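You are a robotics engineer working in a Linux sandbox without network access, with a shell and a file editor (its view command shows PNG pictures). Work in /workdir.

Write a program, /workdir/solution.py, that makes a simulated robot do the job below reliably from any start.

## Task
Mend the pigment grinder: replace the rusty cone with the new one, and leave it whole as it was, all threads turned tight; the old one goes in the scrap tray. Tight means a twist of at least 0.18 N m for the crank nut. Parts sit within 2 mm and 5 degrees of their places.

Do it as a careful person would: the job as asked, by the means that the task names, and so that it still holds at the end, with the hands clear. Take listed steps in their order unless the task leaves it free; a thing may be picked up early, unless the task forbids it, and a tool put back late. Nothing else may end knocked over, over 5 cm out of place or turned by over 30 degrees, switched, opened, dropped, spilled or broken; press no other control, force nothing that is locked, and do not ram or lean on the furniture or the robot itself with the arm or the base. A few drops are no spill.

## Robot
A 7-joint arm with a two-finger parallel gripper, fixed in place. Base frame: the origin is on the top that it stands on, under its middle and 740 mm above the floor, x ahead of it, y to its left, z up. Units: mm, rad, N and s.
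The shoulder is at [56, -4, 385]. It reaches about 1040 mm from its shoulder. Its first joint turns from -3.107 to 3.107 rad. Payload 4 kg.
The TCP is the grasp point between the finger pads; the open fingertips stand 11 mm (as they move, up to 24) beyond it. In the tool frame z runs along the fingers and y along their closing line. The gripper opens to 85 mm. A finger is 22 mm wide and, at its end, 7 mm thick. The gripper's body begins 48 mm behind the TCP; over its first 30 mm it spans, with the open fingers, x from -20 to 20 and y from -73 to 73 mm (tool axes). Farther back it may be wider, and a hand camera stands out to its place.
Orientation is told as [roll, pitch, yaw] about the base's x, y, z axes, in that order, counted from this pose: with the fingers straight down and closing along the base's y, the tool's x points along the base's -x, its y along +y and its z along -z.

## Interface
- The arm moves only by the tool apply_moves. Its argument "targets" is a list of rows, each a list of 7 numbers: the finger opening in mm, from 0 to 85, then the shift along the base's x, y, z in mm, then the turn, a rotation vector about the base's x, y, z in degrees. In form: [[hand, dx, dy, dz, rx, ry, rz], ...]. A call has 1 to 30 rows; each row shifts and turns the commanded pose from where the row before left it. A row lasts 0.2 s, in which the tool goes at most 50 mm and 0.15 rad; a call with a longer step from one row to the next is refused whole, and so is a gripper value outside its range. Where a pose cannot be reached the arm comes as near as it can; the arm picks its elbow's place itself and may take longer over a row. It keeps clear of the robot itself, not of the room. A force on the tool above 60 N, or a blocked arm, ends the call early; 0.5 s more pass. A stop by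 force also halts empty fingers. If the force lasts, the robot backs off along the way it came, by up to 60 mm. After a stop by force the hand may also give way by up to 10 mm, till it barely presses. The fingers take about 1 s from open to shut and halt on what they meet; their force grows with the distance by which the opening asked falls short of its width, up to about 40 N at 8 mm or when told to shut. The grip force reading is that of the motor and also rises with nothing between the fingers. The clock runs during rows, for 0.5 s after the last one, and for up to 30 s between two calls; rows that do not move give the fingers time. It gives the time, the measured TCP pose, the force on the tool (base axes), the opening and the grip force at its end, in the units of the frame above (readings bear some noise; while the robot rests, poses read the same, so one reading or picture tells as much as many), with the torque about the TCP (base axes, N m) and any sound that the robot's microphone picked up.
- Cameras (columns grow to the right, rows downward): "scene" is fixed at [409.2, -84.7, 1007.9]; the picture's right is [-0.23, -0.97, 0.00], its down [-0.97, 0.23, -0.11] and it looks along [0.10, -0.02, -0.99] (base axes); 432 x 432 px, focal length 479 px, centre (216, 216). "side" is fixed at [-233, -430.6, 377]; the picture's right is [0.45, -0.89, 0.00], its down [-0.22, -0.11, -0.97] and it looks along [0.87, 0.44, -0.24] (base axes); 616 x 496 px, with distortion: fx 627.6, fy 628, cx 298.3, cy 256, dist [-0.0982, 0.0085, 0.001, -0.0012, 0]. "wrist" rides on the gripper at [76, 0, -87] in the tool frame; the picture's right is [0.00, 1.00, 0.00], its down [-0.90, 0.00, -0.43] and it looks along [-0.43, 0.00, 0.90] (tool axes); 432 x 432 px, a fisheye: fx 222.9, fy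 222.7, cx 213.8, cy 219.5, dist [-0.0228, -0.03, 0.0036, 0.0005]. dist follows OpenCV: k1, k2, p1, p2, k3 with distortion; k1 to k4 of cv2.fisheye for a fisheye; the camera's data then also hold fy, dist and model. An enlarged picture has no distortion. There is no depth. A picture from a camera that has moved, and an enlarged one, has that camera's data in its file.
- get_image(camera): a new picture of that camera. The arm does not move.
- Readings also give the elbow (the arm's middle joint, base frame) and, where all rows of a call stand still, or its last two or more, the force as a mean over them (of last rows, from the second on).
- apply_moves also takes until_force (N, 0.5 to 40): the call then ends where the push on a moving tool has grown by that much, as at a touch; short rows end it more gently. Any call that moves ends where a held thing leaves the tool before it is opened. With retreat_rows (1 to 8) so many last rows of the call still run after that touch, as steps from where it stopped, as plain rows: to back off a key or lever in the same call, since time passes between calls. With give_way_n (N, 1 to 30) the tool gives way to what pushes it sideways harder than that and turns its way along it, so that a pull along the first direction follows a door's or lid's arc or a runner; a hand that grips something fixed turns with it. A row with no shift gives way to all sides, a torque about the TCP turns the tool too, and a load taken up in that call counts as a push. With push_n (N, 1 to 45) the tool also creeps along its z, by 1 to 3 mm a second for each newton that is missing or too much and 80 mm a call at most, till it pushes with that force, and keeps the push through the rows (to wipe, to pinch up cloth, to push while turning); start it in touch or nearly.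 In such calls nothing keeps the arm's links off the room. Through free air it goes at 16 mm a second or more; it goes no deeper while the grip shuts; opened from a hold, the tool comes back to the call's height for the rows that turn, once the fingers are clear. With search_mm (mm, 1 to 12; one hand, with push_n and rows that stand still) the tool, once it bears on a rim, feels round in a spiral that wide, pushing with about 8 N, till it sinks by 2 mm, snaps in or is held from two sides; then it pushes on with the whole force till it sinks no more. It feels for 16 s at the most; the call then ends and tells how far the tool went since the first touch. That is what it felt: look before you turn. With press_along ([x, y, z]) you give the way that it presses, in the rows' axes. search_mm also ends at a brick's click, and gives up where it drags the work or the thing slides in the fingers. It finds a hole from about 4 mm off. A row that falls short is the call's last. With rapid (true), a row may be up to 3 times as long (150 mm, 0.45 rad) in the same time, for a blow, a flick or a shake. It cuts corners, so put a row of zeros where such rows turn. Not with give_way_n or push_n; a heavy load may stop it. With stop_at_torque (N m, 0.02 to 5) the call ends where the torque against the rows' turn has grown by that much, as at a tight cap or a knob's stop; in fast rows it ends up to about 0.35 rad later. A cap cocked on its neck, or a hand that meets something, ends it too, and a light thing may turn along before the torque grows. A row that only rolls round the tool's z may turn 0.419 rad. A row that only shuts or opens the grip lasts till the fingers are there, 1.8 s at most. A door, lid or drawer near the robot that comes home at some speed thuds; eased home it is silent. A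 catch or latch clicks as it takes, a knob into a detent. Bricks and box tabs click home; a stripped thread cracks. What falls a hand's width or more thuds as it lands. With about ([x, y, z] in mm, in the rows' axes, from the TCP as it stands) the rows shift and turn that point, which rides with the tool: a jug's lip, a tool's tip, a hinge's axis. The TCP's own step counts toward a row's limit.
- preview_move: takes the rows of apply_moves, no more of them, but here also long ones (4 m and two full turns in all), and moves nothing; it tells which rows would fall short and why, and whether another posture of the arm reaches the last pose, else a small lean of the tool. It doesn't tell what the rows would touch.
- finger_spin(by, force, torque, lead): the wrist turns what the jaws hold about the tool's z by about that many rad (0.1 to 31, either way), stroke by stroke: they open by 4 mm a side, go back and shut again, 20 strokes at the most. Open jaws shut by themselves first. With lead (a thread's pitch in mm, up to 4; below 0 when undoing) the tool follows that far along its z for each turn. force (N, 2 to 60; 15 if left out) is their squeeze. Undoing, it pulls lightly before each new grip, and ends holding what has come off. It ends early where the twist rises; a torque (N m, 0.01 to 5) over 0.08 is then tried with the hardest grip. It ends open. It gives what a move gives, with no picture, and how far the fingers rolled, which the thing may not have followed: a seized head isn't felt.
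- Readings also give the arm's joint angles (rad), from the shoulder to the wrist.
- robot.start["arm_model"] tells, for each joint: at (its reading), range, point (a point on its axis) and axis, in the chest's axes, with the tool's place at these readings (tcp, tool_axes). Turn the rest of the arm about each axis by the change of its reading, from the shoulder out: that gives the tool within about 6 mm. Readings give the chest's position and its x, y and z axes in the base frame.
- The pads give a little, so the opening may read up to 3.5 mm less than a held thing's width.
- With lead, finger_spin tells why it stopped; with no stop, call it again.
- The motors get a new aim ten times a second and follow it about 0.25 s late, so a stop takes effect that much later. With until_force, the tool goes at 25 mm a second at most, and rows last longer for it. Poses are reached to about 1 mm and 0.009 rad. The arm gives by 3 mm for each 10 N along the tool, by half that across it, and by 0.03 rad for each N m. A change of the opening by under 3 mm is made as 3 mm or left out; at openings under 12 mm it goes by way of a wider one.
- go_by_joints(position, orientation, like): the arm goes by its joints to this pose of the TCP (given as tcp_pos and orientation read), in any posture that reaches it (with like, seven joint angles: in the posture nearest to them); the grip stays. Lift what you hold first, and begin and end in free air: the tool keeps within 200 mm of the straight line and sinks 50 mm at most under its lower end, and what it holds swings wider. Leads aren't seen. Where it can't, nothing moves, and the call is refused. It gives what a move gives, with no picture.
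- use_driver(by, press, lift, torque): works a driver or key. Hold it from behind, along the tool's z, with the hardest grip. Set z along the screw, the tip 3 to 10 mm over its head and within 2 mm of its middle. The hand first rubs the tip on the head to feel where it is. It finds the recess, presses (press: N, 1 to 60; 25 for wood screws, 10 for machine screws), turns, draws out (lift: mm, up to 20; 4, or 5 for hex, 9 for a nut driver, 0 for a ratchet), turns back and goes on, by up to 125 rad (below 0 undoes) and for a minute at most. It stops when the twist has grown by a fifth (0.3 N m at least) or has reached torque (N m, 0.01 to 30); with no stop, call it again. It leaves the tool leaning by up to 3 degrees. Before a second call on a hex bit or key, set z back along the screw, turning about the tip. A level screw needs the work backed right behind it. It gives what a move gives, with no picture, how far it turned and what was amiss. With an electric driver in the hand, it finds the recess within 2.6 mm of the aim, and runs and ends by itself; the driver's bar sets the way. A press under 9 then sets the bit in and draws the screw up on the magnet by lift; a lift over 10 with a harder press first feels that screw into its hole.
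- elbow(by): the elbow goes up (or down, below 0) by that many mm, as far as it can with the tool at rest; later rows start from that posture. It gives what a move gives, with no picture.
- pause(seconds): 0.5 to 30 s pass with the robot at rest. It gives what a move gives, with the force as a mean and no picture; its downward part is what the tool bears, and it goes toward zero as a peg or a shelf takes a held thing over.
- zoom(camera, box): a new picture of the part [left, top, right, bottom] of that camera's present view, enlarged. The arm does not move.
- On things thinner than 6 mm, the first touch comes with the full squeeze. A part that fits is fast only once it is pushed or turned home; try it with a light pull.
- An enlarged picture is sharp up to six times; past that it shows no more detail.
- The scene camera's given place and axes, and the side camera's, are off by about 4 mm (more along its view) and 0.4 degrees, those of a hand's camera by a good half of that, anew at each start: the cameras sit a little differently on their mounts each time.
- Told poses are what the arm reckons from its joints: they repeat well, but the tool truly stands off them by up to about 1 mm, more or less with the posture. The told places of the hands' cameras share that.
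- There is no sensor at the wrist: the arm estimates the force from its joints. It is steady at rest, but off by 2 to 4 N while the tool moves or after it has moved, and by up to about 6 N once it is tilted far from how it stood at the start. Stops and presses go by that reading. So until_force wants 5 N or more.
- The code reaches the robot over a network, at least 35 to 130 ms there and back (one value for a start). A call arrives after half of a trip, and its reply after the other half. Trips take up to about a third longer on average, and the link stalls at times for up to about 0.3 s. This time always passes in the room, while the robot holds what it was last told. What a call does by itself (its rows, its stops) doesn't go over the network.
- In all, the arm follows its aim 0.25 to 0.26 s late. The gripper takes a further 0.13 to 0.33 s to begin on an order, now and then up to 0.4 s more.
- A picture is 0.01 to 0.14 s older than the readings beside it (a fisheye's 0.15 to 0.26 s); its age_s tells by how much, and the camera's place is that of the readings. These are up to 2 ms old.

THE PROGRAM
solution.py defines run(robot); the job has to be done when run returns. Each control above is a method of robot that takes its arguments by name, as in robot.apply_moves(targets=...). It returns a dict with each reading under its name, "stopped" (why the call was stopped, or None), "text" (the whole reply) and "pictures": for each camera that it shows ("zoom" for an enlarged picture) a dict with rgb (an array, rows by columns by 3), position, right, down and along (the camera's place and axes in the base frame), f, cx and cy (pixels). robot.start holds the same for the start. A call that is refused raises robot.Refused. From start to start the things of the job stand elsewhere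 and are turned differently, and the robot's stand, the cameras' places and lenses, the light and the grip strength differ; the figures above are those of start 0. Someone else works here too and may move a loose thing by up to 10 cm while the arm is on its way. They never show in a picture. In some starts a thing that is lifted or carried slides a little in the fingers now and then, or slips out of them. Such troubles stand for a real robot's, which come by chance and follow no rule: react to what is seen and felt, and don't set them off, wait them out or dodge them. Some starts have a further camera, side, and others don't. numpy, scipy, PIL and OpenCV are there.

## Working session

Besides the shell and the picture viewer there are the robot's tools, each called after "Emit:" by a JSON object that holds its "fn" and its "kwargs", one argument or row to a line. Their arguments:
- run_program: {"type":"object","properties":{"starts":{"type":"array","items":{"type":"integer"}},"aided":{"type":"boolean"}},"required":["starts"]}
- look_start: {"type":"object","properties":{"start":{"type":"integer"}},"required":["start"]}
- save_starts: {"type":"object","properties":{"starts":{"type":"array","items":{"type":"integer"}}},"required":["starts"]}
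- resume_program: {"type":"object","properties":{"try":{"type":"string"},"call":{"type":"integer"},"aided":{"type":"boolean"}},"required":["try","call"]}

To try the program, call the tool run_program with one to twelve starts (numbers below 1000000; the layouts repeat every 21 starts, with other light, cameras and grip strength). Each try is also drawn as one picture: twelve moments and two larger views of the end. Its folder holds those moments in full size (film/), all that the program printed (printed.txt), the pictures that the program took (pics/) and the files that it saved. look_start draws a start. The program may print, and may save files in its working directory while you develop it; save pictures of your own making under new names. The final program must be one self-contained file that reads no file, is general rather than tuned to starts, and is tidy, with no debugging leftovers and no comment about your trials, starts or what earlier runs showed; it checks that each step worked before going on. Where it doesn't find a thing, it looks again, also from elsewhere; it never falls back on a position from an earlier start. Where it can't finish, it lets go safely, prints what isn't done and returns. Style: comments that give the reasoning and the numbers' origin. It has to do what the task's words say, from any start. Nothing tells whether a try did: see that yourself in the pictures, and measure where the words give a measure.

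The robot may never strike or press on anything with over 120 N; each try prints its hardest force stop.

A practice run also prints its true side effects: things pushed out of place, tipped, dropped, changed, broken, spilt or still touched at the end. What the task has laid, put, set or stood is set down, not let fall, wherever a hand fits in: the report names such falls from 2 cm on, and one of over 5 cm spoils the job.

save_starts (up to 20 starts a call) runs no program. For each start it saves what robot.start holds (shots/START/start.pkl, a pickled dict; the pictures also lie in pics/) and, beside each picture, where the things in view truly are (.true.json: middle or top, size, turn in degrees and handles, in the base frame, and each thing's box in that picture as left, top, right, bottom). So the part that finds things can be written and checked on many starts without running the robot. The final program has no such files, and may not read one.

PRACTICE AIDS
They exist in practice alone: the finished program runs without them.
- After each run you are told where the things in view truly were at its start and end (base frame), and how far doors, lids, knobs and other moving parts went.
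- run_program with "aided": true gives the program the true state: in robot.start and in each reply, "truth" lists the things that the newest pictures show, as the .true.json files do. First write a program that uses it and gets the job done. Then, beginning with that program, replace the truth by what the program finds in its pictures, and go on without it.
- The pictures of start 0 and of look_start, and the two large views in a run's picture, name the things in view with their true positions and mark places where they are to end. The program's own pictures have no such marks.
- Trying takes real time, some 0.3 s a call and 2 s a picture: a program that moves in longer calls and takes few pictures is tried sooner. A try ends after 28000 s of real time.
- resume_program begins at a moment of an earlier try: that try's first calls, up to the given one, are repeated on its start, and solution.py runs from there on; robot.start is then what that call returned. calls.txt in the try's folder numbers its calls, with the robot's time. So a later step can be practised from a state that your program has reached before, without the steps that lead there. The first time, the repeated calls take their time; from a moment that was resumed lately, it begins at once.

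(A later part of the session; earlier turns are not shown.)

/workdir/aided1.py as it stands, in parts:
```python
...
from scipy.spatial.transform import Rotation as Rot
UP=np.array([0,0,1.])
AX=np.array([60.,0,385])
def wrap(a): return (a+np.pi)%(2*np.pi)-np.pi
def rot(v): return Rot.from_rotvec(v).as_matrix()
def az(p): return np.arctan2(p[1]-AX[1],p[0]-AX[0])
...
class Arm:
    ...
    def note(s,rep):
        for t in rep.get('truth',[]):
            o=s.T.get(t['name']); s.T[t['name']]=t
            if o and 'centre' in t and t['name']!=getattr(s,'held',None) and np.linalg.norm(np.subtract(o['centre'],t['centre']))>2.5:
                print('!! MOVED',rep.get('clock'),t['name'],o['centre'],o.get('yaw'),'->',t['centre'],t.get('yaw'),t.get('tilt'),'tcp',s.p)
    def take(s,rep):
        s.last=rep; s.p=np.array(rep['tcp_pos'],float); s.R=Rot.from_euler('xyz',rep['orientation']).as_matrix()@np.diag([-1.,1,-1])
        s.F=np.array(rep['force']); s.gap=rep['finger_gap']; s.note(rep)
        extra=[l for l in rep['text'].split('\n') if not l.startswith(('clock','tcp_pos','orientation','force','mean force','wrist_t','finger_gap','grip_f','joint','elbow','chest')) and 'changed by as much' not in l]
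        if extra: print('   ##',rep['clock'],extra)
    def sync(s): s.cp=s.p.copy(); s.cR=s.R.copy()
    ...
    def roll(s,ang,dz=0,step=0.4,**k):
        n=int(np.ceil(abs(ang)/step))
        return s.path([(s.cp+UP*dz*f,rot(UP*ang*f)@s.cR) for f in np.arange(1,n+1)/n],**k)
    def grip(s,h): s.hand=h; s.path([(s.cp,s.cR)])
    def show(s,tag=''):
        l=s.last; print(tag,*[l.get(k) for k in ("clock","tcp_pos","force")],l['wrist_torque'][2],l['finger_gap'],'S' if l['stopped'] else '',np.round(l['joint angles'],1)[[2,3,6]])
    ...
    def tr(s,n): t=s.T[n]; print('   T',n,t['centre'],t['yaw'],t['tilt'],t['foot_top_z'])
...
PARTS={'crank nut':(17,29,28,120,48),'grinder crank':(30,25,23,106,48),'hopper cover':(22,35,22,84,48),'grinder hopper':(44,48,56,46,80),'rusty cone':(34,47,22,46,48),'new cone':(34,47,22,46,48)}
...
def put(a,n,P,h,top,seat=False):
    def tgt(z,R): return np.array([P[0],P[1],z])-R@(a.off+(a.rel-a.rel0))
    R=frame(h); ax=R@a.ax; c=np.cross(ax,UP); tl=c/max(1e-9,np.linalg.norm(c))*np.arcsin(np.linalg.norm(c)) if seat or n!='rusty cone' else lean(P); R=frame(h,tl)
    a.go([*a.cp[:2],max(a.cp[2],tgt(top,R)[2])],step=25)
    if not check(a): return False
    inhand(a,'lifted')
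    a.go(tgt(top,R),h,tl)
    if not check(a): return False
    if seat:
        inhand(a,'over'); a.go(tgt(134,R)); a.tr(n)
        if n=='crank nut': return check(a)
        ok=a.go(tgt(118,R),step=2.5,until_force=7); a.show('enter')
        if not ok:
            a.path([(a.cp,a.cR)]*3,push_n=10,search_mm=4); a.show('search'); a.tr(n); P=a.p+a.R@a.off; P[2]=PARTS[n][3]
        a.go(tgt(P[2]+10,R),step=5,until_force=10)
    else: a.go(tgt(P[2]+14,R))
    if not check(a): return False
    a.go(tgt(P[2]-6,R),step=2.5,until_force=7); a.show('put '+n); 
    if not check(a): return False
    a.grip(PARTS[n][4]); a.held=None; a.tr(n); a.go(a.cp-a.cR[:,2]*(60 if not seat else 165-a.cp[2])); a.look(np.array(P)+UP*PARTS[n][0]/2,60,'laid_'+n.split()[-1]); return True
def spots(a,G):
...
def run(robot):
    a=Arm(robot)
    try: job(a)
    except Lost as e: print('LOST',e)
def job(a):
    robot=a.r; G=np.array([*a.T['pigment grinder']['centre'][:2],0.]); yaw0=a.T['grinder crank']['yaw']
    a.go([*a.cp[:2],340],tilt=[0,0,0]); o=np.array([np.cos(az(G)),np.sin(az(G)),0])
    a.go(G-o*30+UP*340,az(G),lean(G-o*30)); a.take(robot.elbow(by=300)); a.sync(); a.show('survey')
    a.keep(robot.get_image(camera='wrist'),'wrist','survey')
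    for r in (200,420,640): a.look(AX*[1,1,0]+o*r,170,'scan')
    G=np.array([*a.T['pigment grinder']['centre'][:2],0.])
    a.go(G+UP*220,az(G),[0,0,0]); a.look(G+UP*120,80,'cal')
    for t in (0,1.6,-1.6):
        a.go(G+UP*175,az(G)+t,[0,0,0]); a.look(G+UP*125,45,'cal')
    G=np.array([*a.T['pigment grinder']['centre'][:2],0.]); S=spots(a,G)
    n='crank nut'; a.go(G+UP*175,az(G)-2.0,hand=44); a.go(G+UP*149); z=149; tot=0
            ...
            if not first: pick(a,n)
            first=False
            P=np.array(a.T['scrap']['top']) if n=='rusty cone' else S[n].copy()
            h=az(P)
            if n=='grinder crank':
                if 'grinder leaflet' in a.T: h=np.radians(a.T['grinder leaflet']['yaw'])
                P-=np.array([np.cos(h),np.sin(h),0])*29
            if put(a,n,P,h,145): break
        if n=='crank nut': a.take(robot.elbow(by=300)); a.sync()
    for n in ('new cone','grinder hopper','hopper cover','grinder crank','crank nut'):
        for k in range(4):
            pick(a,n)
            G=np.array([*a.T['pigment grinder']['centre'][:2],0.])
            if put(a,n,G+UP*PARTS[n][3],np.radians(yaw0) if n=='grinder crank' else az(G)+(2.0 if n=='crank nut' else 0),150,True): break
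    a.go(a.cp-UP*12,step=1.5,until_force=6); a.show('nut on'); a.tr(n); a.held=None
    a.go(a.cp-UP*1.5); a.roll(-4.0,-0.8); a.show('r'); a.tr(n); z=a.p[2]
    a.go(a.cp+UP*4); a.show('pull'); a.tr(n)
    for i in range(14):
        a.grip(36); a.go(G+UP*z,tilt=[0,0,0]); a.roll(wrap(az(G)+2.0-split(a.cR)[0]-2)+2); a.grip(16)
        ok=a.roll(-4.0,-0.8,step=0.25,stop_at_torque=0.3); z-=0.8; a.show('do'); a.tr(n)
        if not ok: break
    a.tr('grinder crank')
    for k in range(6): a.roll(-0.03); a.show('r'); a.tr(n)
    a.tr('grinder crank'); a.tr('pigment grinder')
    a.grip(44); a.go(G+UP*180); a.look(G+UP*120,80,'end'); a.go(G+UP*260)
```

```bash
cd /workdir; cat > pr.sh <<'E'
#!/bin/bash
sed 's/\.0,/,/g; s/\.0\]/]/g; s/, / /g; s/  */ /g' "$1/printed.txt" | cut -c1-${2:-200}
E
chmod +x pr.sh; ls runs; ./pr.sh runs/008_start0
```

```text
002_start0
003_start0
004_start0
005_start0
006_start0
007_start0
008_start0
008_start2
 ## 7.5 ['out of reach approached as far as the arm can: row 1']
survey 7.5 [405.6 -19.3 340.1] [-1.1 -3 0.4] 0.15 85.3 [-0.6 1.9 -0.1]
spot grinder crank [555. -80.] 62.164078649987374
spot grinder hopper [ 340. -115.] 62.350288425444035
spot hopper cover [ 640. -140.] 62.043260233424064
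spot crank nut [ 480. -145.] 55.573223572134964
undo 27.0 [434.7 -19.3 150.2] [-1.2 1.5 1.1] 0.08 27.2 [-1.2 2.1 0.9]
undo 36.7 [435.1 -19.9 150.6] [-1.7 0.6 -1.1] 0.14 27.5 [-1. 2.1 1. ]
undo 46.4 [434.9 -20 152] [0.1 1 0.4] 0.14 27.5 [-1. 2.1 1.1]
undo 56.1 [434.9 -19.7 153.2] [-1.6 2 -0.2] 0.12 27.2 [-1. 2.1 1.1]
undo 65.9 [434.8 -19.5 154.1] [0.1 2.4 0.1] 0.08 27.9 [-0.9 2.1 1.1]
undo 75.7 [435 -19.6 155.2] [0.9 1 0] 0.08 27.2 [-0.9 2.1 1.1]
undo 85.2 [434.8 -19.2 156.2] [-0.6 1.7 1.4] -0.04 27.5 [-0.9 2.1 1.2]
undo 94.7 [434.7 -19.1 156.6] [-0.7 2.7 -0.4] 0.14 27.9 [-0.9 2.1 1.1]
undo 104.5 [434.6 -19.5 157.8] [-1.4 0.9 -0.1] 0.15 26.9 [-0.9 2.1 1.1]
undo 114.3 [434.6 -19.5 159] [0.2 0.5 1.5] 0.06 27.9 [-0.9 2.1 1.1]
!! MOVED 115.2 crank nut [435 -20 136] 116.0 -> [435 -20 139] 116.0 0 tcp [434.9 -19.7 161.6]
pull 115.2 [434.9 -19.7 161.6] [1.3 -0.3 -1.3] 0.16 27.9 [-0.9 2. 1.1]
 T crank nut [435 -20 139] 116.0 0 [130 148]
put crank nut 124.2 [481 -145 31.4] [-0.4 -0.5 1.3] 0.2 27.9 S [-0.2 1.9 -0.4]
 T crank nut [481 -145 9] -14.0 0 [0 17]
 ## 128.2 ['out of reach approached as far as the arm can: row 1']
pick grinder crank 135.9 [435.2 -19.8 130.3] [-1 0.9 2.4] 0.18 22.4 [-0.1 2.1 -0.3]
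!! MOVED 142.2 thumb nut [769 -57 -314] 0.0 -> [823 -57 -314] 0.0 0 tcp [526.1 -80.6 24. ]
put grinder crank 142.2 [526.1 -80.6 24] [0 0.5 3.2] 0.13 22.4 S [-0.1 1.8 -0.1]
!! MOVED 143.8 thumb nut [823 -57 -314] 0.0 -> [769 -57 -314] 0.0 0 tcp [526.1 -80.6 24. ]
!! MOVED 143.8 thumb nut [769 -57 -314] 0.0 -> [823 -57 -314] 0.0 0 tcp [526.1 -80.6 24. ]
 T grinder crank [555 -81 15] -1.0 0 [0 30]
pick hopper cover 153.3 [434.8 -19.9 119.2] [1 -0.1 1.4] 0.17 22.4 [-0.2 2.1 -0.2]
!! MOVED 157.9 thumb nut [823 -57 -314] 0.0 -> [769 -57 -314] 0.0 0 tcp [ 639.9 -140.1 49.7]
!! MOVED 157.9 thumb nut [769 -57 -314] 0.0 -> [823 -57 -314] 0.0 0 tcp [ 639.9 -140.1 49.7]
!! MOVED 157.9 thumb nut [823 -57 -314] 0.0 -> [877 -57 -314] 0.0 0 tcp [ 639.9 -140.1 49.7]
!! MOVED 160.3 thumb nut [877 -57 -314] 0.0 -> [769 -57 -314] 0.0 0 tcp [ 639.9 -139.9 35. ]
!! MOVED 160.3 thumb nut [769 -57 -314] 0.0 -> [823 -57 -314] 0.0 0 tcp [ 639.9 -139.9 35. ]
!! MOVED 160.3 thumb nut [823 -57 -314] 0.0 -> [877 -57 -314] 0.0 0 tcp [ 639.9 -139.9 35. ]
put hopper cover 160.3 [639.9 -139.9 35] [-0.4 0.8 2.7] 0.17 22.4 S [-0.2 1.2 -0.1]
!! MOVED 161.7 thumb nut [877 -57 -314] 0.0 -> [769 -57 -314] 0.0 0 tcp [ 639.9 -139.8 34.9]
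!! MOVED 161.7 thumb nut [769 -57 -314] 0.0 -> [823 -57 -314] 0.0 0 tcp [ 639.9 -139.8 34.9]
!! MOVED 161.7 thumb nut [823 -57 -314] 0.0 -> [877 -57 -314] 0.0 0 tcp [ 639.9 -139.8 34.9]
 T hopper cover [640 -140 11] -21.0 0 [0 22]
!! MOVED 162.8 thumb nut [877 -57 -314] 0.0 -> [769 -57 -314] 0.0 0 tcp [ 639. -140.5 95.4]
pick grinder hopper 171.3 [434.4 -20 94] [1.3 -0.4 1.9] 0.16 55.8 [-0.1 2.1 -0.3]
put grinder hopper 177.8 [338.9 -115.1 48] [0.5 1.1 -0.6] 0.2 55.8 S [ 0. 2.3 -0.2]
 T grinder hopper [340 -116 22] -30.0 0 [0 44]
pick rusty cone 188.3 [434.6 -19.6 92.9] [-0.9 0.5 3.2] 0.18 21.8 [-0.1 2.1 -0.2]
!! MOVED 193.4 thumb nut [769 -57 -314] 0.0 -> [823 -57 -314] 0.0 0 tcp [736.8 -10.7 67.4]
!! MOVED 193.4 thumb nut [823 -57 -314] 0.0 -> [877 -57 -314] 0.0 0 tcp [736.8 -10.7 67.4]
!! MOVED 193.4 thumb nut [877 -57 -314] 0.0 -> [931 -57 -314] 0.0 0 tcp [736.8 -10.7 67.4]
!! MOVED 196.1 thumb nut [931 -57 -314] 0.0 -> [769 -57 -314] 0.0 0 tcp [735.6 -10.3 50.8]
!! MOVED 196.1 thumb nut [769 -57 -314] 0.0 -> [823 -57 -314] 0.0 0 tcp [735.6 -10.3 50.8]
!! MOVED 196.1 thumb nut [823 -57 -314] 0.0 -> [877 -57 -314] 0.0 0 tcp [735.6 -10.3 50.8]
!! MOVED 196.1 thumb nut [877 -57 -314] 0.0 -> [931 -57 -314] 0.0 0 tcp [735.6 -10.3 50.8]
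put rusty cone 196.1 [735.6 -10.3 50.8] [-1.6 1.6 1.8] 0.21 21.8 S [-0.2 0.8 -0.1]
!! MOVED 197.7 thumb nut [931 -57 -314] 0.0 -> [769 -57 -314] 0.0 0 tcp [734.6 -10. 51. ]
!! MOVED 197.7 thumb nut [769 -57 -314] 0.0 -> [823 -57 -314] 0.0 0 tcp [734.6 -10. 51. ]
!! MOVED 197.7 thumb nut [823 -57 -314] 0.0 -> [877 -57 -314] 0.0 0 tcp [734.6 -10. 51. ]
!! MOVED 197.7 thumb nut [877 -57 -314] 0.0 -> [931 -57 -314] 0.0 0 tcp [734.6 -10. 51. ]
 T rusty cone [736 -10 21] -9.0 0 [4 38]
!! MOVED 198.8 thumb nut [931 -57 -314] 0.0 -> [769 -57 -314] 0.0 0 tcp [735.2 -10.6 110.8]
!! MOVED 198.8 thumb nut [769 -57 -314] 0.0 -> [823 -57 -314] 0.0 0 tcp [735.2 -10.6 110.8]
!! MOVED 198.8 thumb nut [823 -57 -314] 0.0 -> [877 -57 -314] 0.0 0 tcp [735.2 -10.6 110.8]
!! MOVED None thumb nut [877 -57 -314] 0.0 -> [769 -57 -314] 0.0 0 tcp [735.2 -10.6 110.8]
!! MOVED None thumb nut [769 -57 -314] 0.0 -> [823 -57 -314] 0.0 0 tcp [735.2 -10.6 110.8]
!! MOVED None thumb nut [823 -57 -314] 0.0 -> [877 -57 -314] 0.0 0 tcp [735.2 -10.6 110.8]
pick new cone 208.3 [218.4 -13 54.2] [1.5 1 1.9] 0.12 21.1 [-0. 2.5 -0.2]
 T new cone [434 -20 151] -16.0 0 [134 168]
enter 215.1 [440.8 -20.9 164.8] [0.6 2.8 2.5] 0.16 20.4 [-0.2 1.7 -0.1]
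put new cone 220.4 [440.1 -20.4 92.5] [1 1 3.5] 0.09 20.4 S [-0.2 1.7 -0.1]
 T new cone [435 -20 63] -25.0 0 [46 80]
pick grinder hopper 230.8 [339.5 -116.7 48] [0.3 0.6 4.7] 0.16 55.1 [ 0. 2.3 -0.1]
!! SLID 234.2 grinder hopper [-0.8 -0.4 26. ] -> [ 0.4 0.2 30. ] tilt 0 yaw -14.0 gap 54.7 tcp [434.5 -22. 197. ] [435 -22 167]
 T grinder hopper [434 -21 156] -14.0 1 [134 178]
enter 237.3 [433.7 -21 170.4] [0.6 1.2 -1.4] 0.09 54.7 [-0.2 2.1 -0.2]
put grinder hopper 242.4 [434.4 -20.4 98.4] [0 1.6 0.3] 0.19 54.7 S [-0.1 2.1 -0.2]
!! SLID 243.8 grinder hopper [ 0.4 0.2 30. ] -> [ 1.5 -1.3 30.7] tilt 0 yaw -14.0 gap 80.2 tcp [433.2 -21.3 98.7] [435 -20 68]
 T grinder hopper [435 -20 68] -14.0 0 [46 90]
!! MOVED 250.7 thumb nut [877 -57 -314] 0.0 -> [769 -57 -314] 0.0 0 tcp [ 638.9 -140.1 100.5]
!! MOVED 251.8 thumb nut [769 -57 -314] 0.0 -> [823 -57 -314] 0.0 0 tcp [ 639.1 -140.1 59.4]
!! MOVED 251.8 thumb nut [823 -57 -314] 0.0 -> [877 -57 -314] 0.0 0 tcp [ 639.1 -140.1 59.4]
!! MOVED 253.5 thumb nut [877 -57 -314] 0.0 -> [769 -57 -314] 0.0 0 tcp [ 639.7 -140.5 34.9]
!! MOVED 253.5 thumb nut [769 -57 -314] 0.0 -> [823 -57 -314] 0.0 0 tcp [ 639.7 -140.5 34.9]
!! MOVED 253.5 thumb nut [823 -57 -314] 0.0 -> [877 -57 -314] 0.0 0 tcp [ 639.7 -140.5 34.9]
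!! MOVED 255.1 thumb nut [877 -57 -314] 0.0 -> [769 -57 -314] 0.0 0 tcp [ 639.8 -140.4 35.2]
!! MOVED 255.1 thumb nut [769 -57 -314] 0.0 -> [823 -57 -314] 0.0 0 tcp [ 639.8 -140.4 35.2]
!! MOVED 255.1 thumb nut [823 -57 -314] 0.0 -> [877 -57 -314] 0.0 0 tcp [ 639.8 -140.4 35.2]
pick hopper cover 255.1 [639.8 -140.4 35.2] [1.3 3.1 2.2] 0.12 22.4 [-0.1 1.2 -0.1]
 T hopper cover [433 -21 145] -11.0 1 [133 156]
enter 262.1 [434.8 -20 154.1] [3.5 4.2 3.1] 0.07 22.4 [-0.2 2.1 -0.2]
put hopper cover 265.7 [434.8 -19.9 119.1] [-0.5 2.6 4.2] 0.11 22.4 S [-0.1 2.1 -0.2]
 T hopper cover [435 -20 95] -11.0 0 [84 106]
!! MOVED 272.9 thumb nut [877 -57 -314] 0.0 -> [769 -57 -314] 0.0 0 tcp [525.9 -81.7 49.9]
pick grinder crank 276.3 [525.2 -81.6 24.6] [-0.5 0 1.5] 0.17 22.4 [-0.1 1.8 -0. ]
 T grinder crank [463 -27 149] -10.0 0 [134 164]
enter 282.1 [434 -22.1 154.2] [0.4 0 3.2] 0.27 22.4 S [-0.1 2.1 -0.3]
 ## 286.8 ['the tool went since the first touch: [0.3 2.3 -23.4]' 'stopped in row 3: it sank and bears again or is held from two sides; the commanded pose is now the measured one']
search 286.8 [434.3 -19.7 130.7] [-0.4 0.7 3.2] 0.16 22.4 S [-0.1 2.1 -0.3]
 T grinder crank [464 -25 121] -10.0 0 [106 136]
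put grinder crank 289.7 [434.5 -19.5 130.7] [0.2 1.9 2.8] 0.11 22.4 S [-0.1 2.1 -0.3]
 T grinder crank [465 -25 120] -10.0 3 [103 137]
pick crank nut 299.9 [480.7 -145.4 29.7] [0.3 0.3 2] 0.2 27.9 [-0. 1.9 -0.1]
 T crank nut [435 -19 142] 117.0 0 [133 150]
nut on 308.6 [435 -19.7 157.4] [0.1 0.4 3.1] 0.17 27.5 S [-0.6 2.1 1.3]
 T crank nut [435 -20 136] 118.0 0 [127 144]
r 313.0 [434.8 -19.6 156.3] [-0.8 -0.6 3] 0.16 27.5 [ 0.9 2.1 -1.2]
 T crank nut [435 -20 135] -110.0 0 [127 144]
pull 313.9 [434.8 -19.6 156.3] [1.1 -0.8 -7.9] 0.15 27.5 [ 0.9 2.1 -1.2]
 T crank nut [435 -20 135] -111.0 0 [127 144]
do 324.9 [434.9 -19.6 154.6] [-2 2.4 0.9] 0.15 27.2 [ 0.3 2.1 -1.7]
 T crank nut [435 -20 134] 19.0 0 [126 143]
do 335.8 [434.7 -19.5 153.9] [0 -0.7 1.6] 0.13 27.9 [ 0.2 2.1 -1.8]
 T crank nut [435 -20 134] 150.0 0 [125 142]
do 347.0 [434.7 -20 152.6] [-2.7 1.4 2.9] 0.19 27.2 [ 0.1 2.1 -1.9]
 T crank nut [435 -20 133] -75.0 0 [124 141]
do 357.8 [435.1 -19.4 152.1] [-0.1 0.4 1] 0.08 27.5 [ 0.1 2.1 -1.9]
 T crank nut [435 -20 132] 55.0 0 [123 141]
do 368.9 [435.1 -19.2 151.3] [-0.7 0.6 -0.2] 0.13 27.9 [ 0.1 2.1 -1.9]
 T crank nut [435 -20 131] -173.0 0 [123 140]
do 380.0 [435 -19.2 150.1] [-1 -0.1 1.6] 0.12 27.2 [ 0.1 2.1 -1.9]
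 T crank nut [435 -20 130] -42.0 0 [122 139]
do 391.0 [434.7 -19.3 148.7] [1.1 0.7 0.5] 0.05 27.9 [ 0.1 2.1 -1.8]
 T crank nut [435 -20 130] 88.0 0 [121 138]
do 401.9 [434.7 -19.7 147.9] [-1.2 0.2 0.4] 0.08 27.5 [ 0.2 2.1 -1.8]
 T crank nut [435 -20 129] -139.0 0 [120 137]
 ## 411.7 ['stopped in row 11: the torque grew by the amount asked; the commanded pose is now the measured one']
do 411.7 [434.9 -19.9 146.7] [0.8 1.3 1.5] -0.2 27.2 S [-0.3 2.1 -0.7]
 T crank nut [435 -20 128] 84.0 0 [120 137]
 T grinder crank [464 -25 121] -10.0 0 [106 136]
r 412.5 [434.9 -19.9 146.8] [1.3 -0.9 2.5] 0.42 27.2 [-0.3 2.1 -0.7]
 T crank nut [435 -20 128] 84.0 0 [120 137]
r 413.4 [434.9 -19.9 146.7] [1.6 -0.4 0.8] 0.41 27.2 [-0.3 2.1 -0.7]
 T crank nut [435 -20 128] 84.0 0 [120 137]
r 414.2 [434.9 -19.9 146.7] [0.7 -0.4 1.1] 0.51 27.2 [-0.3 2.1 -0.7]
 T crank nut [435 -20 128] 84.0 0 [120 137]
r 415.1 [434.9 -20 146.7] [0.8 0.4 1.2] 0.64 27.2 [-0.3 2.1 -0.7]
 T crank nut [435 -20 128] 84.0 0 [120 137]
r 415.9 [434.9 -20 146.7] [-0.4 -0.6 0.1] 0.56 27.5 [-0.3 2.1 -0.7]
 T crank nut [435 -20 128] 83.0 0 [120 137]
r 416.8 [434.9 -20 146.7] [-0.1 -0.1 0.1] 0.52 27.5 [-0.3 2.1 -0.8]
 T crank nut [435 -20 128] 83.0 0 [120 137]
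 T grinder crank [464 -25 121] -10.0 0 [106 136]
 T pigment grinder [435 -20 65] -11.0 0 [0 129]
```

```bash
cd /workdir; ./pr.sh runs/008_start2 | grep -v "thumb nut\|^undo\|^do\|^r " | grep "!!\|##\|search\|tilted\|new cone\|short\|rusty" | cut -c1-170; ls runs/008_start2 | head -80 | tr '\n' ' '
python3 - <<'E'
s=open('aided1.py').read()
s=s.replace("UP=np.array([0,0,1.])","UP=np.array([0,0,1.])\nLOG=[]\ndef print(*a): LOG.append(' '.join(str(x) for x in a))\nMINE=('pigment grinder','new cone','grinder hopper','hopper cover','grinder crank','crank nut','rusty cone','scrap tray','spares board','letter r block','grinder leaflet')")
s=s.replace("            o=s.T.get(t['name']);","            if t['name'] not in MINE+('scrap',): continue\n            o=s.T.get(t['name']);")
s=s.replace("    except Lost as e: print('LOST',e)","    except Lost as e: print('LOST',e)\n    finally: open('log.txt','w').write('\\n'.join(LOG)+'\\n')")
s=s.replace("; a.take(robot.elbow(by=300)); a.sync(); a.show('survey')","; a.show('survey')").replace("        if n=='crank nut': a.take(robot.elbow(by=300)); a.sync()\n","")
s=s.replace("a.grip(PARTS[n][4]); a.held=None; a.tr(n)","a.held=None; a.grip(PARTS[n][4]); a.tr(n)")
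s=s.replace("""        if not ok: break
    a.tr('grinder crank')
    for k in range(6): a.roll(-0.03); a.show('r'); a.tr(n)
""","""        if not ok:
            tq=[]
            for k in range(5):
                a.roll(-0.04); tq.append(a.last['wrist_torque'][2])
            print('tq',tq,a.last['grip_force']); a.tr(n); z=a.p[2]
            if np.mean(tq[2:])>0.33: break
""")
open('aided1.py','w').write(s)
E
cp aided1.py solution.py
```

```text
 ## 5.2 ['out of reach approached as far as the arm can: row 1']
 ## 126.4 ['out of reach approached as far as the arm can: row 1']
!! SLID 140.3 grinder crank [29.4 -0.7 9.7] -> [28.4 -0. 7.9] tilt 1 yaw 90.0 gap 22.4 tcp [286. 336.6 24. ] [286 365 16]
pick rusty cone 186.0 [236 489.5 92] [0.3 1 -0.8] -0.01 21.6 [-0.2 1.6 -0.2]
put rusty cone 192.7 [148 731.7 51.9] [0.7 0.8 -1.7] -0.05 20.4 S [-0.2 0.7 -0.1]
!! SLID 194.2 rusty cone [ 0.4 -0.2 29. ] -> [ 0.2 -0.4 31. ] tilt 0 yaw 151.0 gap 48.0 tcp [147.8 730.4 51.7] [148 735 21]
 T rusty cone [148 735 21] 151.0 0 [4 38]
tilted [0.02613123 0.37369407 0.92718385] [-0.3830371 0.02678456 0. ] [-0. 0. 0.]
pick new cone 203.8 [153.8 278.5 51] [-0.6 0.6 -0.9] -0.11 21.6 [-0.1 2. -0.3]
 T new cone [236 488 151] 104.0 1 [134 168]
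put new cone 215.2 [235.4 486.6 92.9] [-2 1.3 -0.1] 0.03 20.4 S [-0.2 1.6 -0.2]
 T new cone [236 489 63] 93.0 0 [46 80]
!! SLID 238.8 grinder hopper [-0.2 -0.6 25.4] -> [-1.2 -1. 30.9] tilt 0 yaw 125.0 gap 80.4 tcp [237.3 489.9 98.9] [236 489 68]
 ## 278.1 ['the tool went since the first touch: [-2.2 -2.3 -23.4]' 'stopped in row 3: it sank and bears again or is held from two sides; the commanded pose is now the me
search 278.1 [235.4 490 130.8] [0.3 1.2 1.2] -0.09 22.4 S [-0.4 1.6 0.6]
 ## 399.6 ['stopped in row 9: the torque grew by the amount asked; the commanded pose is now the measured one']
calls.txt d001_survey.pkl d002_scan.pkl d003_scan.pkl d004_scan.pkl d005_cal.pkl d006_cal.pkl d007_cal.pkl d008_cal.pkl d009_free_nut.pkl d010_lifted_nut.pkl d011_laid_nut.pkl d012_far_crank.pkl d013_near_crank.pkl d014_lifted_crank.pkl d015_laid_crank.pkl d016_far_cover.pkl d017_near_cover.pkl d018_lifted_cover.pkl d019_laid_cover.pkl d020_far_hopper.pkl d021_near_hopper.pkl d022_lifted_hopper.pkl d023_laid_hopper.pkl d024_far_cone.pkl d025_near_cone.pkl d026_lifted_cone.pkl d027_laid_cone.pkl d028_far_cone.pkl d029_near_cone.pkl d030_lifted_cone.pkl d031_over_cone.pkl d032_laid_cone.pkl d033_far_hopper.pkl d034_near_hopper.pkl d035_lifted_hopper.pkl d036_over_hopper.pkl d037_laid_hopper.pkl d038_far_cover.pkl d039_near_cover.pkl d040_lifted_cover.pkl d041_over_cover.pkl d042_laid_cover.pkl d043_far_crank.pkl d044_near_crank.pkl d045_lifted_crank.pkl d046_over_crank.pkl d047_laid_crank.pkl d048_far_nut.pkl d049_near_nut.pkl d050_lifted_nut.pkl d051_over_nut.pkl d052_end.pkl film film.png pics printed.txt solution.py 
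```

Emit:
{"fn": "run_program", "kwargs": {
  "starts": [1,3,5,6,8,9,11,13],
  "aided": true
}}

```text
start 1: the program ran to its end; ended at 402 s after 276 calls; force stops 0; side effects: none; picture: runs/009_start1/film.png
truly, at the start (base frame, mm): pigment grinder middle [459.0, -146.0, 65.0], turned 31.0 degrees; new cone middle [226.0, -43.0, 25.0], turned 154.0 degrees; grinder hopper middle [459.0, -146.0, 68.0], turned 31.0 degrees; hopper cover middle [459.0, -146.0, 95.0], turned 31.0 degrees; grinder crank middle [484.0, -131.0, 121.0], turned 31.0 degrees; crank nut middle [459.0, -146.0, 128.0], turned 31.0 degrees; scrap top [666.0, -54.0, 4.0], turned 8.0 degrees; letter r block middle [150.0, -182.0, 12.0], turned -14.0 degrees
truly, at the end (base frame, mm): pigment grinder middle [459.0, -146.0, 65.0], turned 31.0 degrees; new cone middle [459.0, -146.0, 63.0], turned 138.0 degrees; grinder hopper middle [460.0, -146.0, 68.0], turned 31.0 degrees; hopper cover middle [459.0, -146.0, 95.0], turned 31.0 degrees; grinder crank middle [484.0, -131.0, 121.0], turned 32.0 degrees; crank nut middle [459.0, -146.0, 128.0], turned 130.0 degrees; rusty cone middle [666.0, -54.0, 21.0], turned 47.0 degrees; scrap top [666.0, -54.0, 4.0], turned 8.0 degrees; grinder leaflet middle [423.0, 132.0, 133.0], turned 0.0 degrees; scrap tray middle [666.0, -54.0, 13.0], turned 8.0 degrees; spares board middle [185.0, -34.0, 9.0], turned 13.0 degrees; letter r block middle [150.0, -182.0, 12.0], turned -14.0 degrees; white flat box right back ear middle [449.0, -84.0, -168.0], turned to 0.0 degrees (shut 90.0, open 0.0); white flat box right lid wing middle [550.0, -74.0, -168.0], turned to 0.0 degrees (shut 90.0, open 0.0); white flat box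 right side middle [347.0, -85.0, -168.0], turned to 0.0 degrees (shut 90.0, open 0.0)
truly, parts that move: white flat box right back ear turns from 90 (shut) to 0 (open) degrees: 0 at the start, 0 to 0 on the way, 0 at the end; white flat box right lid wing turns from 90 (shut) to 0 (open) degrees: 0 at the start, 0 to 0 on the way, 0 at the end; white flat box right side turns from 90 (shut) to 0 (open) degrees: 0 at the start, 0 to 0 on the way, 0 at the end; white flat box back wall turns from 90 (shut) to 0 (open) degrees: -0 at the start, -0 to -0 on the way, -0 at the end; white flat box lid turns from 90 (shut) to 0 (open) degrees: 0 at the start, 0 to 0 on the way, 0 at the end; white flat box lid flap turns from 90 (shut) to 0 (open) degrees: 0 at the start, 0 to 0 on the way, 0 at the end; white flat box right front ear turns from 90 (shut) to 0 (open) degrees: -0 at the start, -0 to -0 on the way, -0 at the end; white flat box front wall turns from 90 (shut) to 0 (open) degrees: -0 at the start, -0 to -0 on the way, -0 at the end

start 3: the program ran to its end; ended at 463 s after 325 calls; force stops 0; side effects: none; picture: runs/009_start3/film.png
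truly, at the start (base frame, mm): pigment grinder middle [466.0, -44.0, 65.0], turned 47.0 degrees; new cone middle [296.0, -29.0, 22.0], turned 173.0 degrees; grinder hopper middle [466.0, -44.0, 68.0], turned 47.0 degrees; hopper cover middle [466.0, -44.0, 95.0], turned 47.0 degrees; grinder crank middle [486.0, -23.0, 121.0], turned 47.0 degrees; crank nut middle [466.0, -44.0, 128.0], turned 47.0 degrees; scrap top [707.0, -1.0, 4.0], turned -4.0 degrees; etching paper middle [310.0, 420.0, 110.0], its own corners [[405.0, 345.0, 110.0], [405.0, 495.0, 110.0], [215.0, 495.0, 110.0], [215.0, 345.0, 110.0]], 100% lying open; grinder leaflet middle [466.0, 179.0, 133.0], turned 0.0 degrees; etching paper middle [310.0, 610.0, 110.0], its own corners [[405.0, 535.0, 110.0], [405.0, 685.0, 110.0], [215.0, 685.0, 110.0], [215.0, 535.0, 110.0]], 100% lying open
truly, at the end (base frame, mm): pigment grinder middle [465.0, -45.0, 65.0], turned 47.0 degrees; new cone middle [465.0, -45.0, 63.0], turned 174.0 degrees; grinder hopper middle [466.0, -45.0, 68.0], turned 48.0 degrees; hopper cover middle [465.0, -45.0, 95.0], turned 47.0 degrees; grinder crank middle [486.0, -24.0, 121.0], turned 45.0 degrees; crank nut middle [465.0, -45.0, 128.0], turned 136.0 degrees; rusty cone middle [706.0, 0.0, 21.0], turned 54.0 degrees; scrap top [707.0, -1.0, 4.0], turned -4.0 degrees; grinder leaflet middle [466.0, 179.0, 133.0], turned 0.0 degrees; spares board middle [240.0, 8.0, 9.0], turned 4.0 degrees; scrap tray middle [707.0, -1.0, 13.0], turned -4.0 degrees; letter r block middle [200.0, -132.0, 12.0], turned -14.0 degrees

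start 5: the program ran to its end; ended at 476 s after 326 calls; force stops 0; side effects: none; picture: runs/009_start5/film.png
truly, at the start (base frame, mm): pigment grinder middle [392.0, -70.0, 65.0], turned 33.0 degrees; new cone middle [250.0, 22.0, 25.0], turned -2.0 degrees; grinder hopper middle [392.0, -70.0, 68.0], turned 33.0 degrees; hopper cover middle [392.0, -70.0, 95.0], turned 33.0 degrees; grinder crank middle [417.0, -54.0, 121.0], turned 33.0 degrees; crank nut middle [392.0, -70.0, 128.0], turned 33.0 degrees; scrap top [734.0, -2.0, 4.0], turned -2.0 degrees; etching paper middle [310.0, 420.0, 110.0], its own corners [[405.0, 345.0, 110.0], [405.0, 495.0, 110.0], [215.0, 495.0, 110.0], [215.0, 345.0, 110.0]], 100% lying open; grinder leaflet middle [460.0, 182.0, 133.0], turned 0.0 degrees; etching paper middle [310.0, 610.0, 110.0], its own corners [[405.0, 535.0, 110.0], [405.0, 685.0, 110.0], [215.0, 685.0, 110.0], [215.0, 535.0, 110.0]], 100% lying open
truly, at the end (base frame, mm): pigment grinder middle [393.0, -70.0, 65.0], turned 33.0 degrees; new cone middle [393.0, -70.0, 63.0], turned -21.0 degrees; grinder hopper middle [393.0, -70.0, 68.0], turned 32.0 degrees; hopper cover middle [393.0, -70.0, 95.0], turned 33.0 degrees; grinder crank middle [418.0, -55.0, 121.0], turned 31.0 degrees; crank nut middle [393.0, -70.0, 128.0], turned 135.0 degrees; rusty cone middle [735.0, -2.0, 21.0], turned 44.0 degrees; scrap top [734.0, -2.0, 4.0], turned -2.0 degrees; spares board middle [250.0, 22.0, 9.0], turned -2.0 degrees; grinder leaflet middle [460.0, 182.0, 133.0], turned 0.0 degrees; letter r block middle [200.0, -132.0, 12.0], turned -14.0 degrees; scrap tray middle [734.0, -2.0, 13.0], turned -2.0 degrees

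start 6: the program ran to its end; ended at 470 s after 335 calls; force stops 0; side effects: none; picture: runs/009_start6/film.png
truly, at the start (base frame, mm): pigment grinder middle [307.0, 250.0, 65.0], turned 4.0 degrees; new cone middle [189.0, 158.0, 23.0], turned -55.0 degrees; grinder hopper middle [307.0, 250.0, 68.0], turned 4.0 degrees; hopper cover middle [307.0, 250.0, 95.0], turned 4.0 degrees; grinder crank middle [336.0, 252.0, 121.0], turned 4.0 degrees; crank nut middle [307.0, 250.0, 128.0], turned 4.0 degrees; scrap top [428.0, 419.0, 4.0], turned 48.0 degrees; grinder leaflet middle [167.0, 427.0, 133.0], turned 44.0 degrees; etching paper middle [-113.0, 481.0, 110.0], its own corners [[7.0, 495.0, 110.0], [-99.0, 601.0, 110.0], [-233.0, 467.0, 110.0], [-127.0, 361.0, 110.0]], 100% lying open; etching paper middle [-247.0, 615.0, 110.0], its own corners [[-127.0, 629.0, 110.0], [-233.0, 735.0, 110.0], [-368.0, 601.0, 110.0], [-262.0, 495.0, 110.0]], 100% lying open
truly, at the end (base frame, mm): pigment grinder middle [307.0, 250.0, 65.0], turned 4.0 degrees; new cone middle [306.0, 250.0, 63.0], turned -67.0 degrees; grinder hopper middle [307.0, 251.0, 68.0], turned 4.0 degrees; hopper cover middle [306.0, 250.0, 95.0], turned 4.0 degrees; grinder crank middle [336.0, 252.0, 121.0], turned 4.0 degrees; crank nut middle [307.0, 250.0, 128.0], turned 98.0 degrees; rusty cone middle [427.0, 419.0, 21.0], turned 7.0 degrees; scrap top [428.0, 419.0, 4.0], turned 48.0 degrees; grinder leaflet middle [167.0, 427.0, 133.0], turned 44.0 degrees; spares board middle [128.0, 153.0, 9.0], turned 59.0 degrees; scrap tray middle [428.0, 419.0, 13.0], turned 48.0 degrees; letter r block middle [199.0, 13.0, 12.0], turned 31.0 degrees

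start 8: the program ran to its end; ended at 424 s after 285 calls; force stops 0; side effects: none; picture: runs/009_start8/film.png
truly, at the start (base frame, mm): pigment grinder middle [182.0, 524.0, 65.0], turned 91.0 degrees; new cone middle [158.0, 236.0, 25.0], turned 81.0 degrees; grinder hopper middle [182.0, 524.0, 68.0], turned 91.0 degrees; hopper cover middle [182.0, 524.0, 95.0], turned 91.0 degrees; grinder crank middle [181.0, 553.0, 121.0], turned 91.0 degrees; crank nut middle [182.0, 524.0, 128.0], turned 91.0 degrees; scrap top [154.0, 719.0, 4.0], turned 94.0 degrees; etching paper middle [-270.0, 310.0, 110.0], its own corners [[-195.0, 405.0, 110.0], [-345.0, 405.0, 110.0], [-345.0, 215.0, 110.0], [-195.0, 215.0, 110.0]], 100% lying open; grinder leaflet middle [-32.0, 460.0, 133.0], turned 90.0 degrees; etching paper middle [-460.0, 310.0, 110.0], its own corners [[-385.0, 405.0, 110.0], [-535.0, 405.0, 110.0], [-535.0, 215.0, 110.0], [-385.0, 215.0, 110.0]], 100% lying open
truly, at the end (base frame, mm): pigment grinder middle [182.0, 524.0, 65.0], turned 91.0 degrees; new cone middle [182.0, 524.0, 63.0], turned 100.0 degrees; grinder hopper middle [181.0, 525.0, 68.0], turned 91.0 degrees; hopper cover middle [182.0, 524.0, 95.0], turned 100.0 degrees; grinder crank middle [181.0, 553.0, 121.0], turned 90.0 degrees; crank nut middle [182.0, 524.0, 128.0], turned -159.0 degrees; rusty cone middle [153.0, 717.0, 21.0], turned 105.0 degrees; scrap top [154.0, 719.0, 4.0], turned 94.0 degrees; grinder leaflet middle [-32.0, 460.0, 133.0], turned 90.0 degrees; scrap tray middle [154.0, 719.0, 13.0], turned 94.0 degrees; spares board middle [158.0, 236.0, 9.0], turned 81.0 degrees; letter r block middle [282.0, 200.0, 12.0], turned 76.0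 degrees

start 9: the program ran to its end; ended at 439 s after 291 calls; force stops 0; side effects: none; picture: runs/009_start9/film.png
truly, at the start (base frame, mm): pigment grinder middle [353.0, 379.0, 65.0], turned 50.0 degrees; new cone middle [174.0, 240.0, 25.0], turned -136.0 degrees; grinder hopper middle [353.0, 379.0, 68.0], turned 50.0 degrees; hopper cover middle [353.0, 379.0, 95.0], turned 50.0 degrees; grinder crank middle [372.0, 401.0, 121.0], turned 50.0 degrees; crank nut middle [353.0, 379.0, 128.0], turned 50.0 degrees; scrap top [435.0, 499.0, 4.0], turned 54.0 degrees; etching paper middle [-113.0, 552.0, 110.0], its own corners [[7.0, 566.0, 110.0], [-99.0, 672.0, 110.0], [-233.0, 537.0, 110.0], [-127.0, 431.0, 110.0]], 100% lying open; grinder leaflet middle [143.0, 476.0, 133.0], turned 45.0 degrees; etching paper middle [-247.0, 686.0, 110.0], its own corners [[-127.0, 700.0, 110.0], [-233.0, 806.0, 110.0], [-368.0, 672.0, 110.0], [-262.0, 566.0, 110.0]], 100% lying open; paper box middle [-250.0, 528.0, 30.0], turned 135.0 degrees; proof book middle [-339.0, 354.0, 120.0], turned 143.0 degrees
truly, at the end (base frame, mm): pigment grinder middle [353.0, 379.0, 65.0], turned 50.0 degrees; new cone middle [353.0, 379.0, 63.0], turned -150.0 degrees; grinder hopper middle [353.0, 379.0, 68.0], turned 50.0 degrees; hopper cover middle [353.0, 379.0, 95.0], turned 50.0 degrees; grinder crank middle [371.0, 401.0, 121.0], turned 50.0 degrees; crank nut middle [353.0, 379.0, 128.0], turned 151.0 degrees; rusty cone middle [435.0, 498.0, 21.0], turned 51.0 degrees; scrap top [435.0, 499.0, 4.0], turned 54.0 degrees; grinder leaflet middle [143.0, 476.0, 133.0], turned 45.0 degrees; scrap tray middle [435.0, 499.0, 13.0], turned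 54.0 degrees; spares board middle [134.0, 239.0, 9.0], turned 33.0 degrees; letter r block middle [199.0, 83.0, 12.0], turned 31.0 degrees; white flat box right back ear middle [342.0, 364.0, -168.0], turned to 0.0 degrees (shut 90.0, open 0.0); white flat box right lid wing middle [406.0, 442.0, -168.0], turned to 0.0 degrees (shut 90.0, open 0.0); white flat box right side middle [270.0, 292.0, -168.0], turned to 0.0 degrees (shut 90.0, open 0.0)
truly, parts that move: white flat box right back ear turns from 90 (shut) to 0 (open) degrees: 0 at the start, 0 to 0 on the way, 0 at the end; white flat box right lid wing turns from 90 (shut) to 0 (open) degrees: 0 at the start, 0 to 0 on the way, 0 at the end; white flat box right side turns from 90 (shut) to 0 (open) degrees: 0 at the start, 0 to 0 on the way, 0 at the end; white flat box right front ear turns from 90 (shut) to 0 (open) degrees: -0 at the start, -0 to -0 on the way, -0 at the end; watercolour tin lid turns from 0 (shut) to 112 (open) degrees: 112 at the start, 112 to 112 on the way, 112 at the end

start 11: the program ran to its end; ended at 467 s after 330 calls; force stops 0; side effects: none; picture: runs/009_start11/film.png
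truly, at the start (base frame, mm): pigment grinder middle [334.0, 230.0, 65.0], turned -7.0 degrees; new cone middle [186.0, 140.0, 25.0], turned 49.0 degrees; grinder hopper middle [334.0, 230.0, 68.0], turned -7.0 degrees; hopper cover middle [334.0, 230.0, 95.0], turned -7.0 degrees; grinder crank middle [363.0, 226.0, 121.0], turned -7.0 degrees; crank nut middle [334.0, 230.0, 128.0], turned -7.0 degrees; scrap top [547.0, 465.0, 4.0], turned 34.0 degrees; grinder leaflet middle [227.0, 412.0, 133.0], turned 44.0 degrees; etching paper middle [-42.0, 481.0, 110.0], its own corners [[78.0, 495.0, 110.0], [-28.0, 601.0, 110.0], [-163.0, 467.0, 110.0], [-57.0, 361.0, 110.0]], 100% lying open; scrap tray middle [547.0, 465.0, 13.0], turned 34.0 degrees; spares board middle [186.0, 140.0, 9.0], turned 49.0 degrees
truly, at the end (base frame, mm): pigment grinder middle [334.0, 230.0, 65.0], turned -7.0 degrees; new cone middle [334.0, 230.0, 63.0], turned 42.0 degrees; grinder hopper middle [334.0, 230.0, 68.0], turned -8.0 degrees; hopper cover middle [334.0, 230.0, 95.0], turned -7.0 degrees; grinder crank middle [363.0, 228.0, 121.0], turned -5.0 degrees; crank nut middle [334.0, 230.0, 128.0], turned 84.0 degrees; rusty cone middle [547.0, 465.0, 21.0], turned -4.0 degrees; scrap top [547.0, 465.0, 4.0], turned 34.0 degrees; grinder leaflet middle [227.0, 412.0, 133.0], turned 44.0 degrees; spares board middle [186.0, 140.0, 9.0], turned 49.0 degrees; letter r block middle [270.0, 13.0, 12.0], turned 31.0 degrees; scrap tray middle [547.0, 465.0, 13.0], turned 34.0 degrees; white flat box right side middle [341.0, 221.0, -168.0], turned to 0.0 degrees (shut 90.0, open 0.0); white flat box right back ear middle [413.0, 293.0, -168.0], turned to 0.0 degrees (shut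 90.0, open 0.0); white flat box right front ear middle [268.0, 149.0, -168.0], turned to -0.0 degrees (shut 90.0, open 0.0)
truly, parts that move: white flat box right side turns from 90 (shut) to 0 (open) degrees: 0 at the start, 0 to 0 on the way, 0 at the end; white flat box right back ear turns from 90 (shut) to 0 (open) degrees: 0 at the start, 0 to 0 on the way, 0 at the end; white flat box right front ear turns from 90 (shut) to 0 (open) degrees: -0 at the start, -0 to -0 on the way, -0 at the end; white flat box right lid wing turns from 90 (shut) to 0 (open) degrees: 0 at the start, 0 to 0 on the way, 0 at the end; watercolour tin lid turns from 0 (shut) to 112 (open) degrees: 112 at the start, 112 to 112 on the way, 112 at the end

start 13: the program ran to its end; ended at 398 s after 275 calls; force stops 0; side effects: none; picture: runs/009_start13/film.png
truly, at the start (base frame, mm): pigment grinder middle [236.0, 493.0, 65.0], turned 113.0 degrees; new cone middle [162.0, 277.0, 22.0], turned -164.0 degrees; grinder hopper middle [236.0, 493.0, 68.0], turned 113.0 degrees; hopper cover middle [236.0, 493.0, 95.0], turned 113.0 degrees; grinder crank middle [224.0, 520.0, 121.0], turned 113.0 degrees; crank nut middle [236.0, 493.0, 128.0], turned 113.0 degrees; scrap top [154.0, 714.0, 4.0], turned 95.0 degrees; grinder leaflet middle [-32.0, 460.0, 133.0], turned 90.0 degrees; etching paper middle [-270.0, 310.0, 110.0], its own corners [[-195.0, 405.0, 110.0], [-345.0, 405.0, 110.0], [-345.0, 215.0, 110.0], [-195.0, 215.0, 110.0]], 100% lying open; scrap tray middle [154.0, 714.0, 13.0], turned 95.0 degrees
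truly, at the end (base frame, mm): pigment grinder middle [236.0, 493.0, 65.0], turned 113.0 degrees; new cone middle [236.0, 493.0, 63.0], turned -176.0 degrees; grinder hopper middle [235.0, 494.0, 68.0], turned 113.0 degrees; hopper cover middle [236.0, 493.0, 95.0], turned 112.0 degrees; grinder crank middle [224.0, 520.0, 121.0], turned 114.0 degrees; crank nut middle [236.0, 493.0, 128.0], turned -132.0 degrees; rusty cone middle [154.0, 713.0, 21.0], turned 124.0 degrees; scrap top [154.0, 714.0, 4.0], turned 95.0 degrees; grinder leaflet middle [-32.0, 460.0, 133.0], turned 90.0 degrees; scrap tray middle [154.0, 714.0, 13.0], turned 95.0 degrees; spares board middle [157.0, 224.0, 9.0], turned 97.0 degrees; letter r block middle [282.0, 200.0, 12.0], turned 76.0 degrees
```

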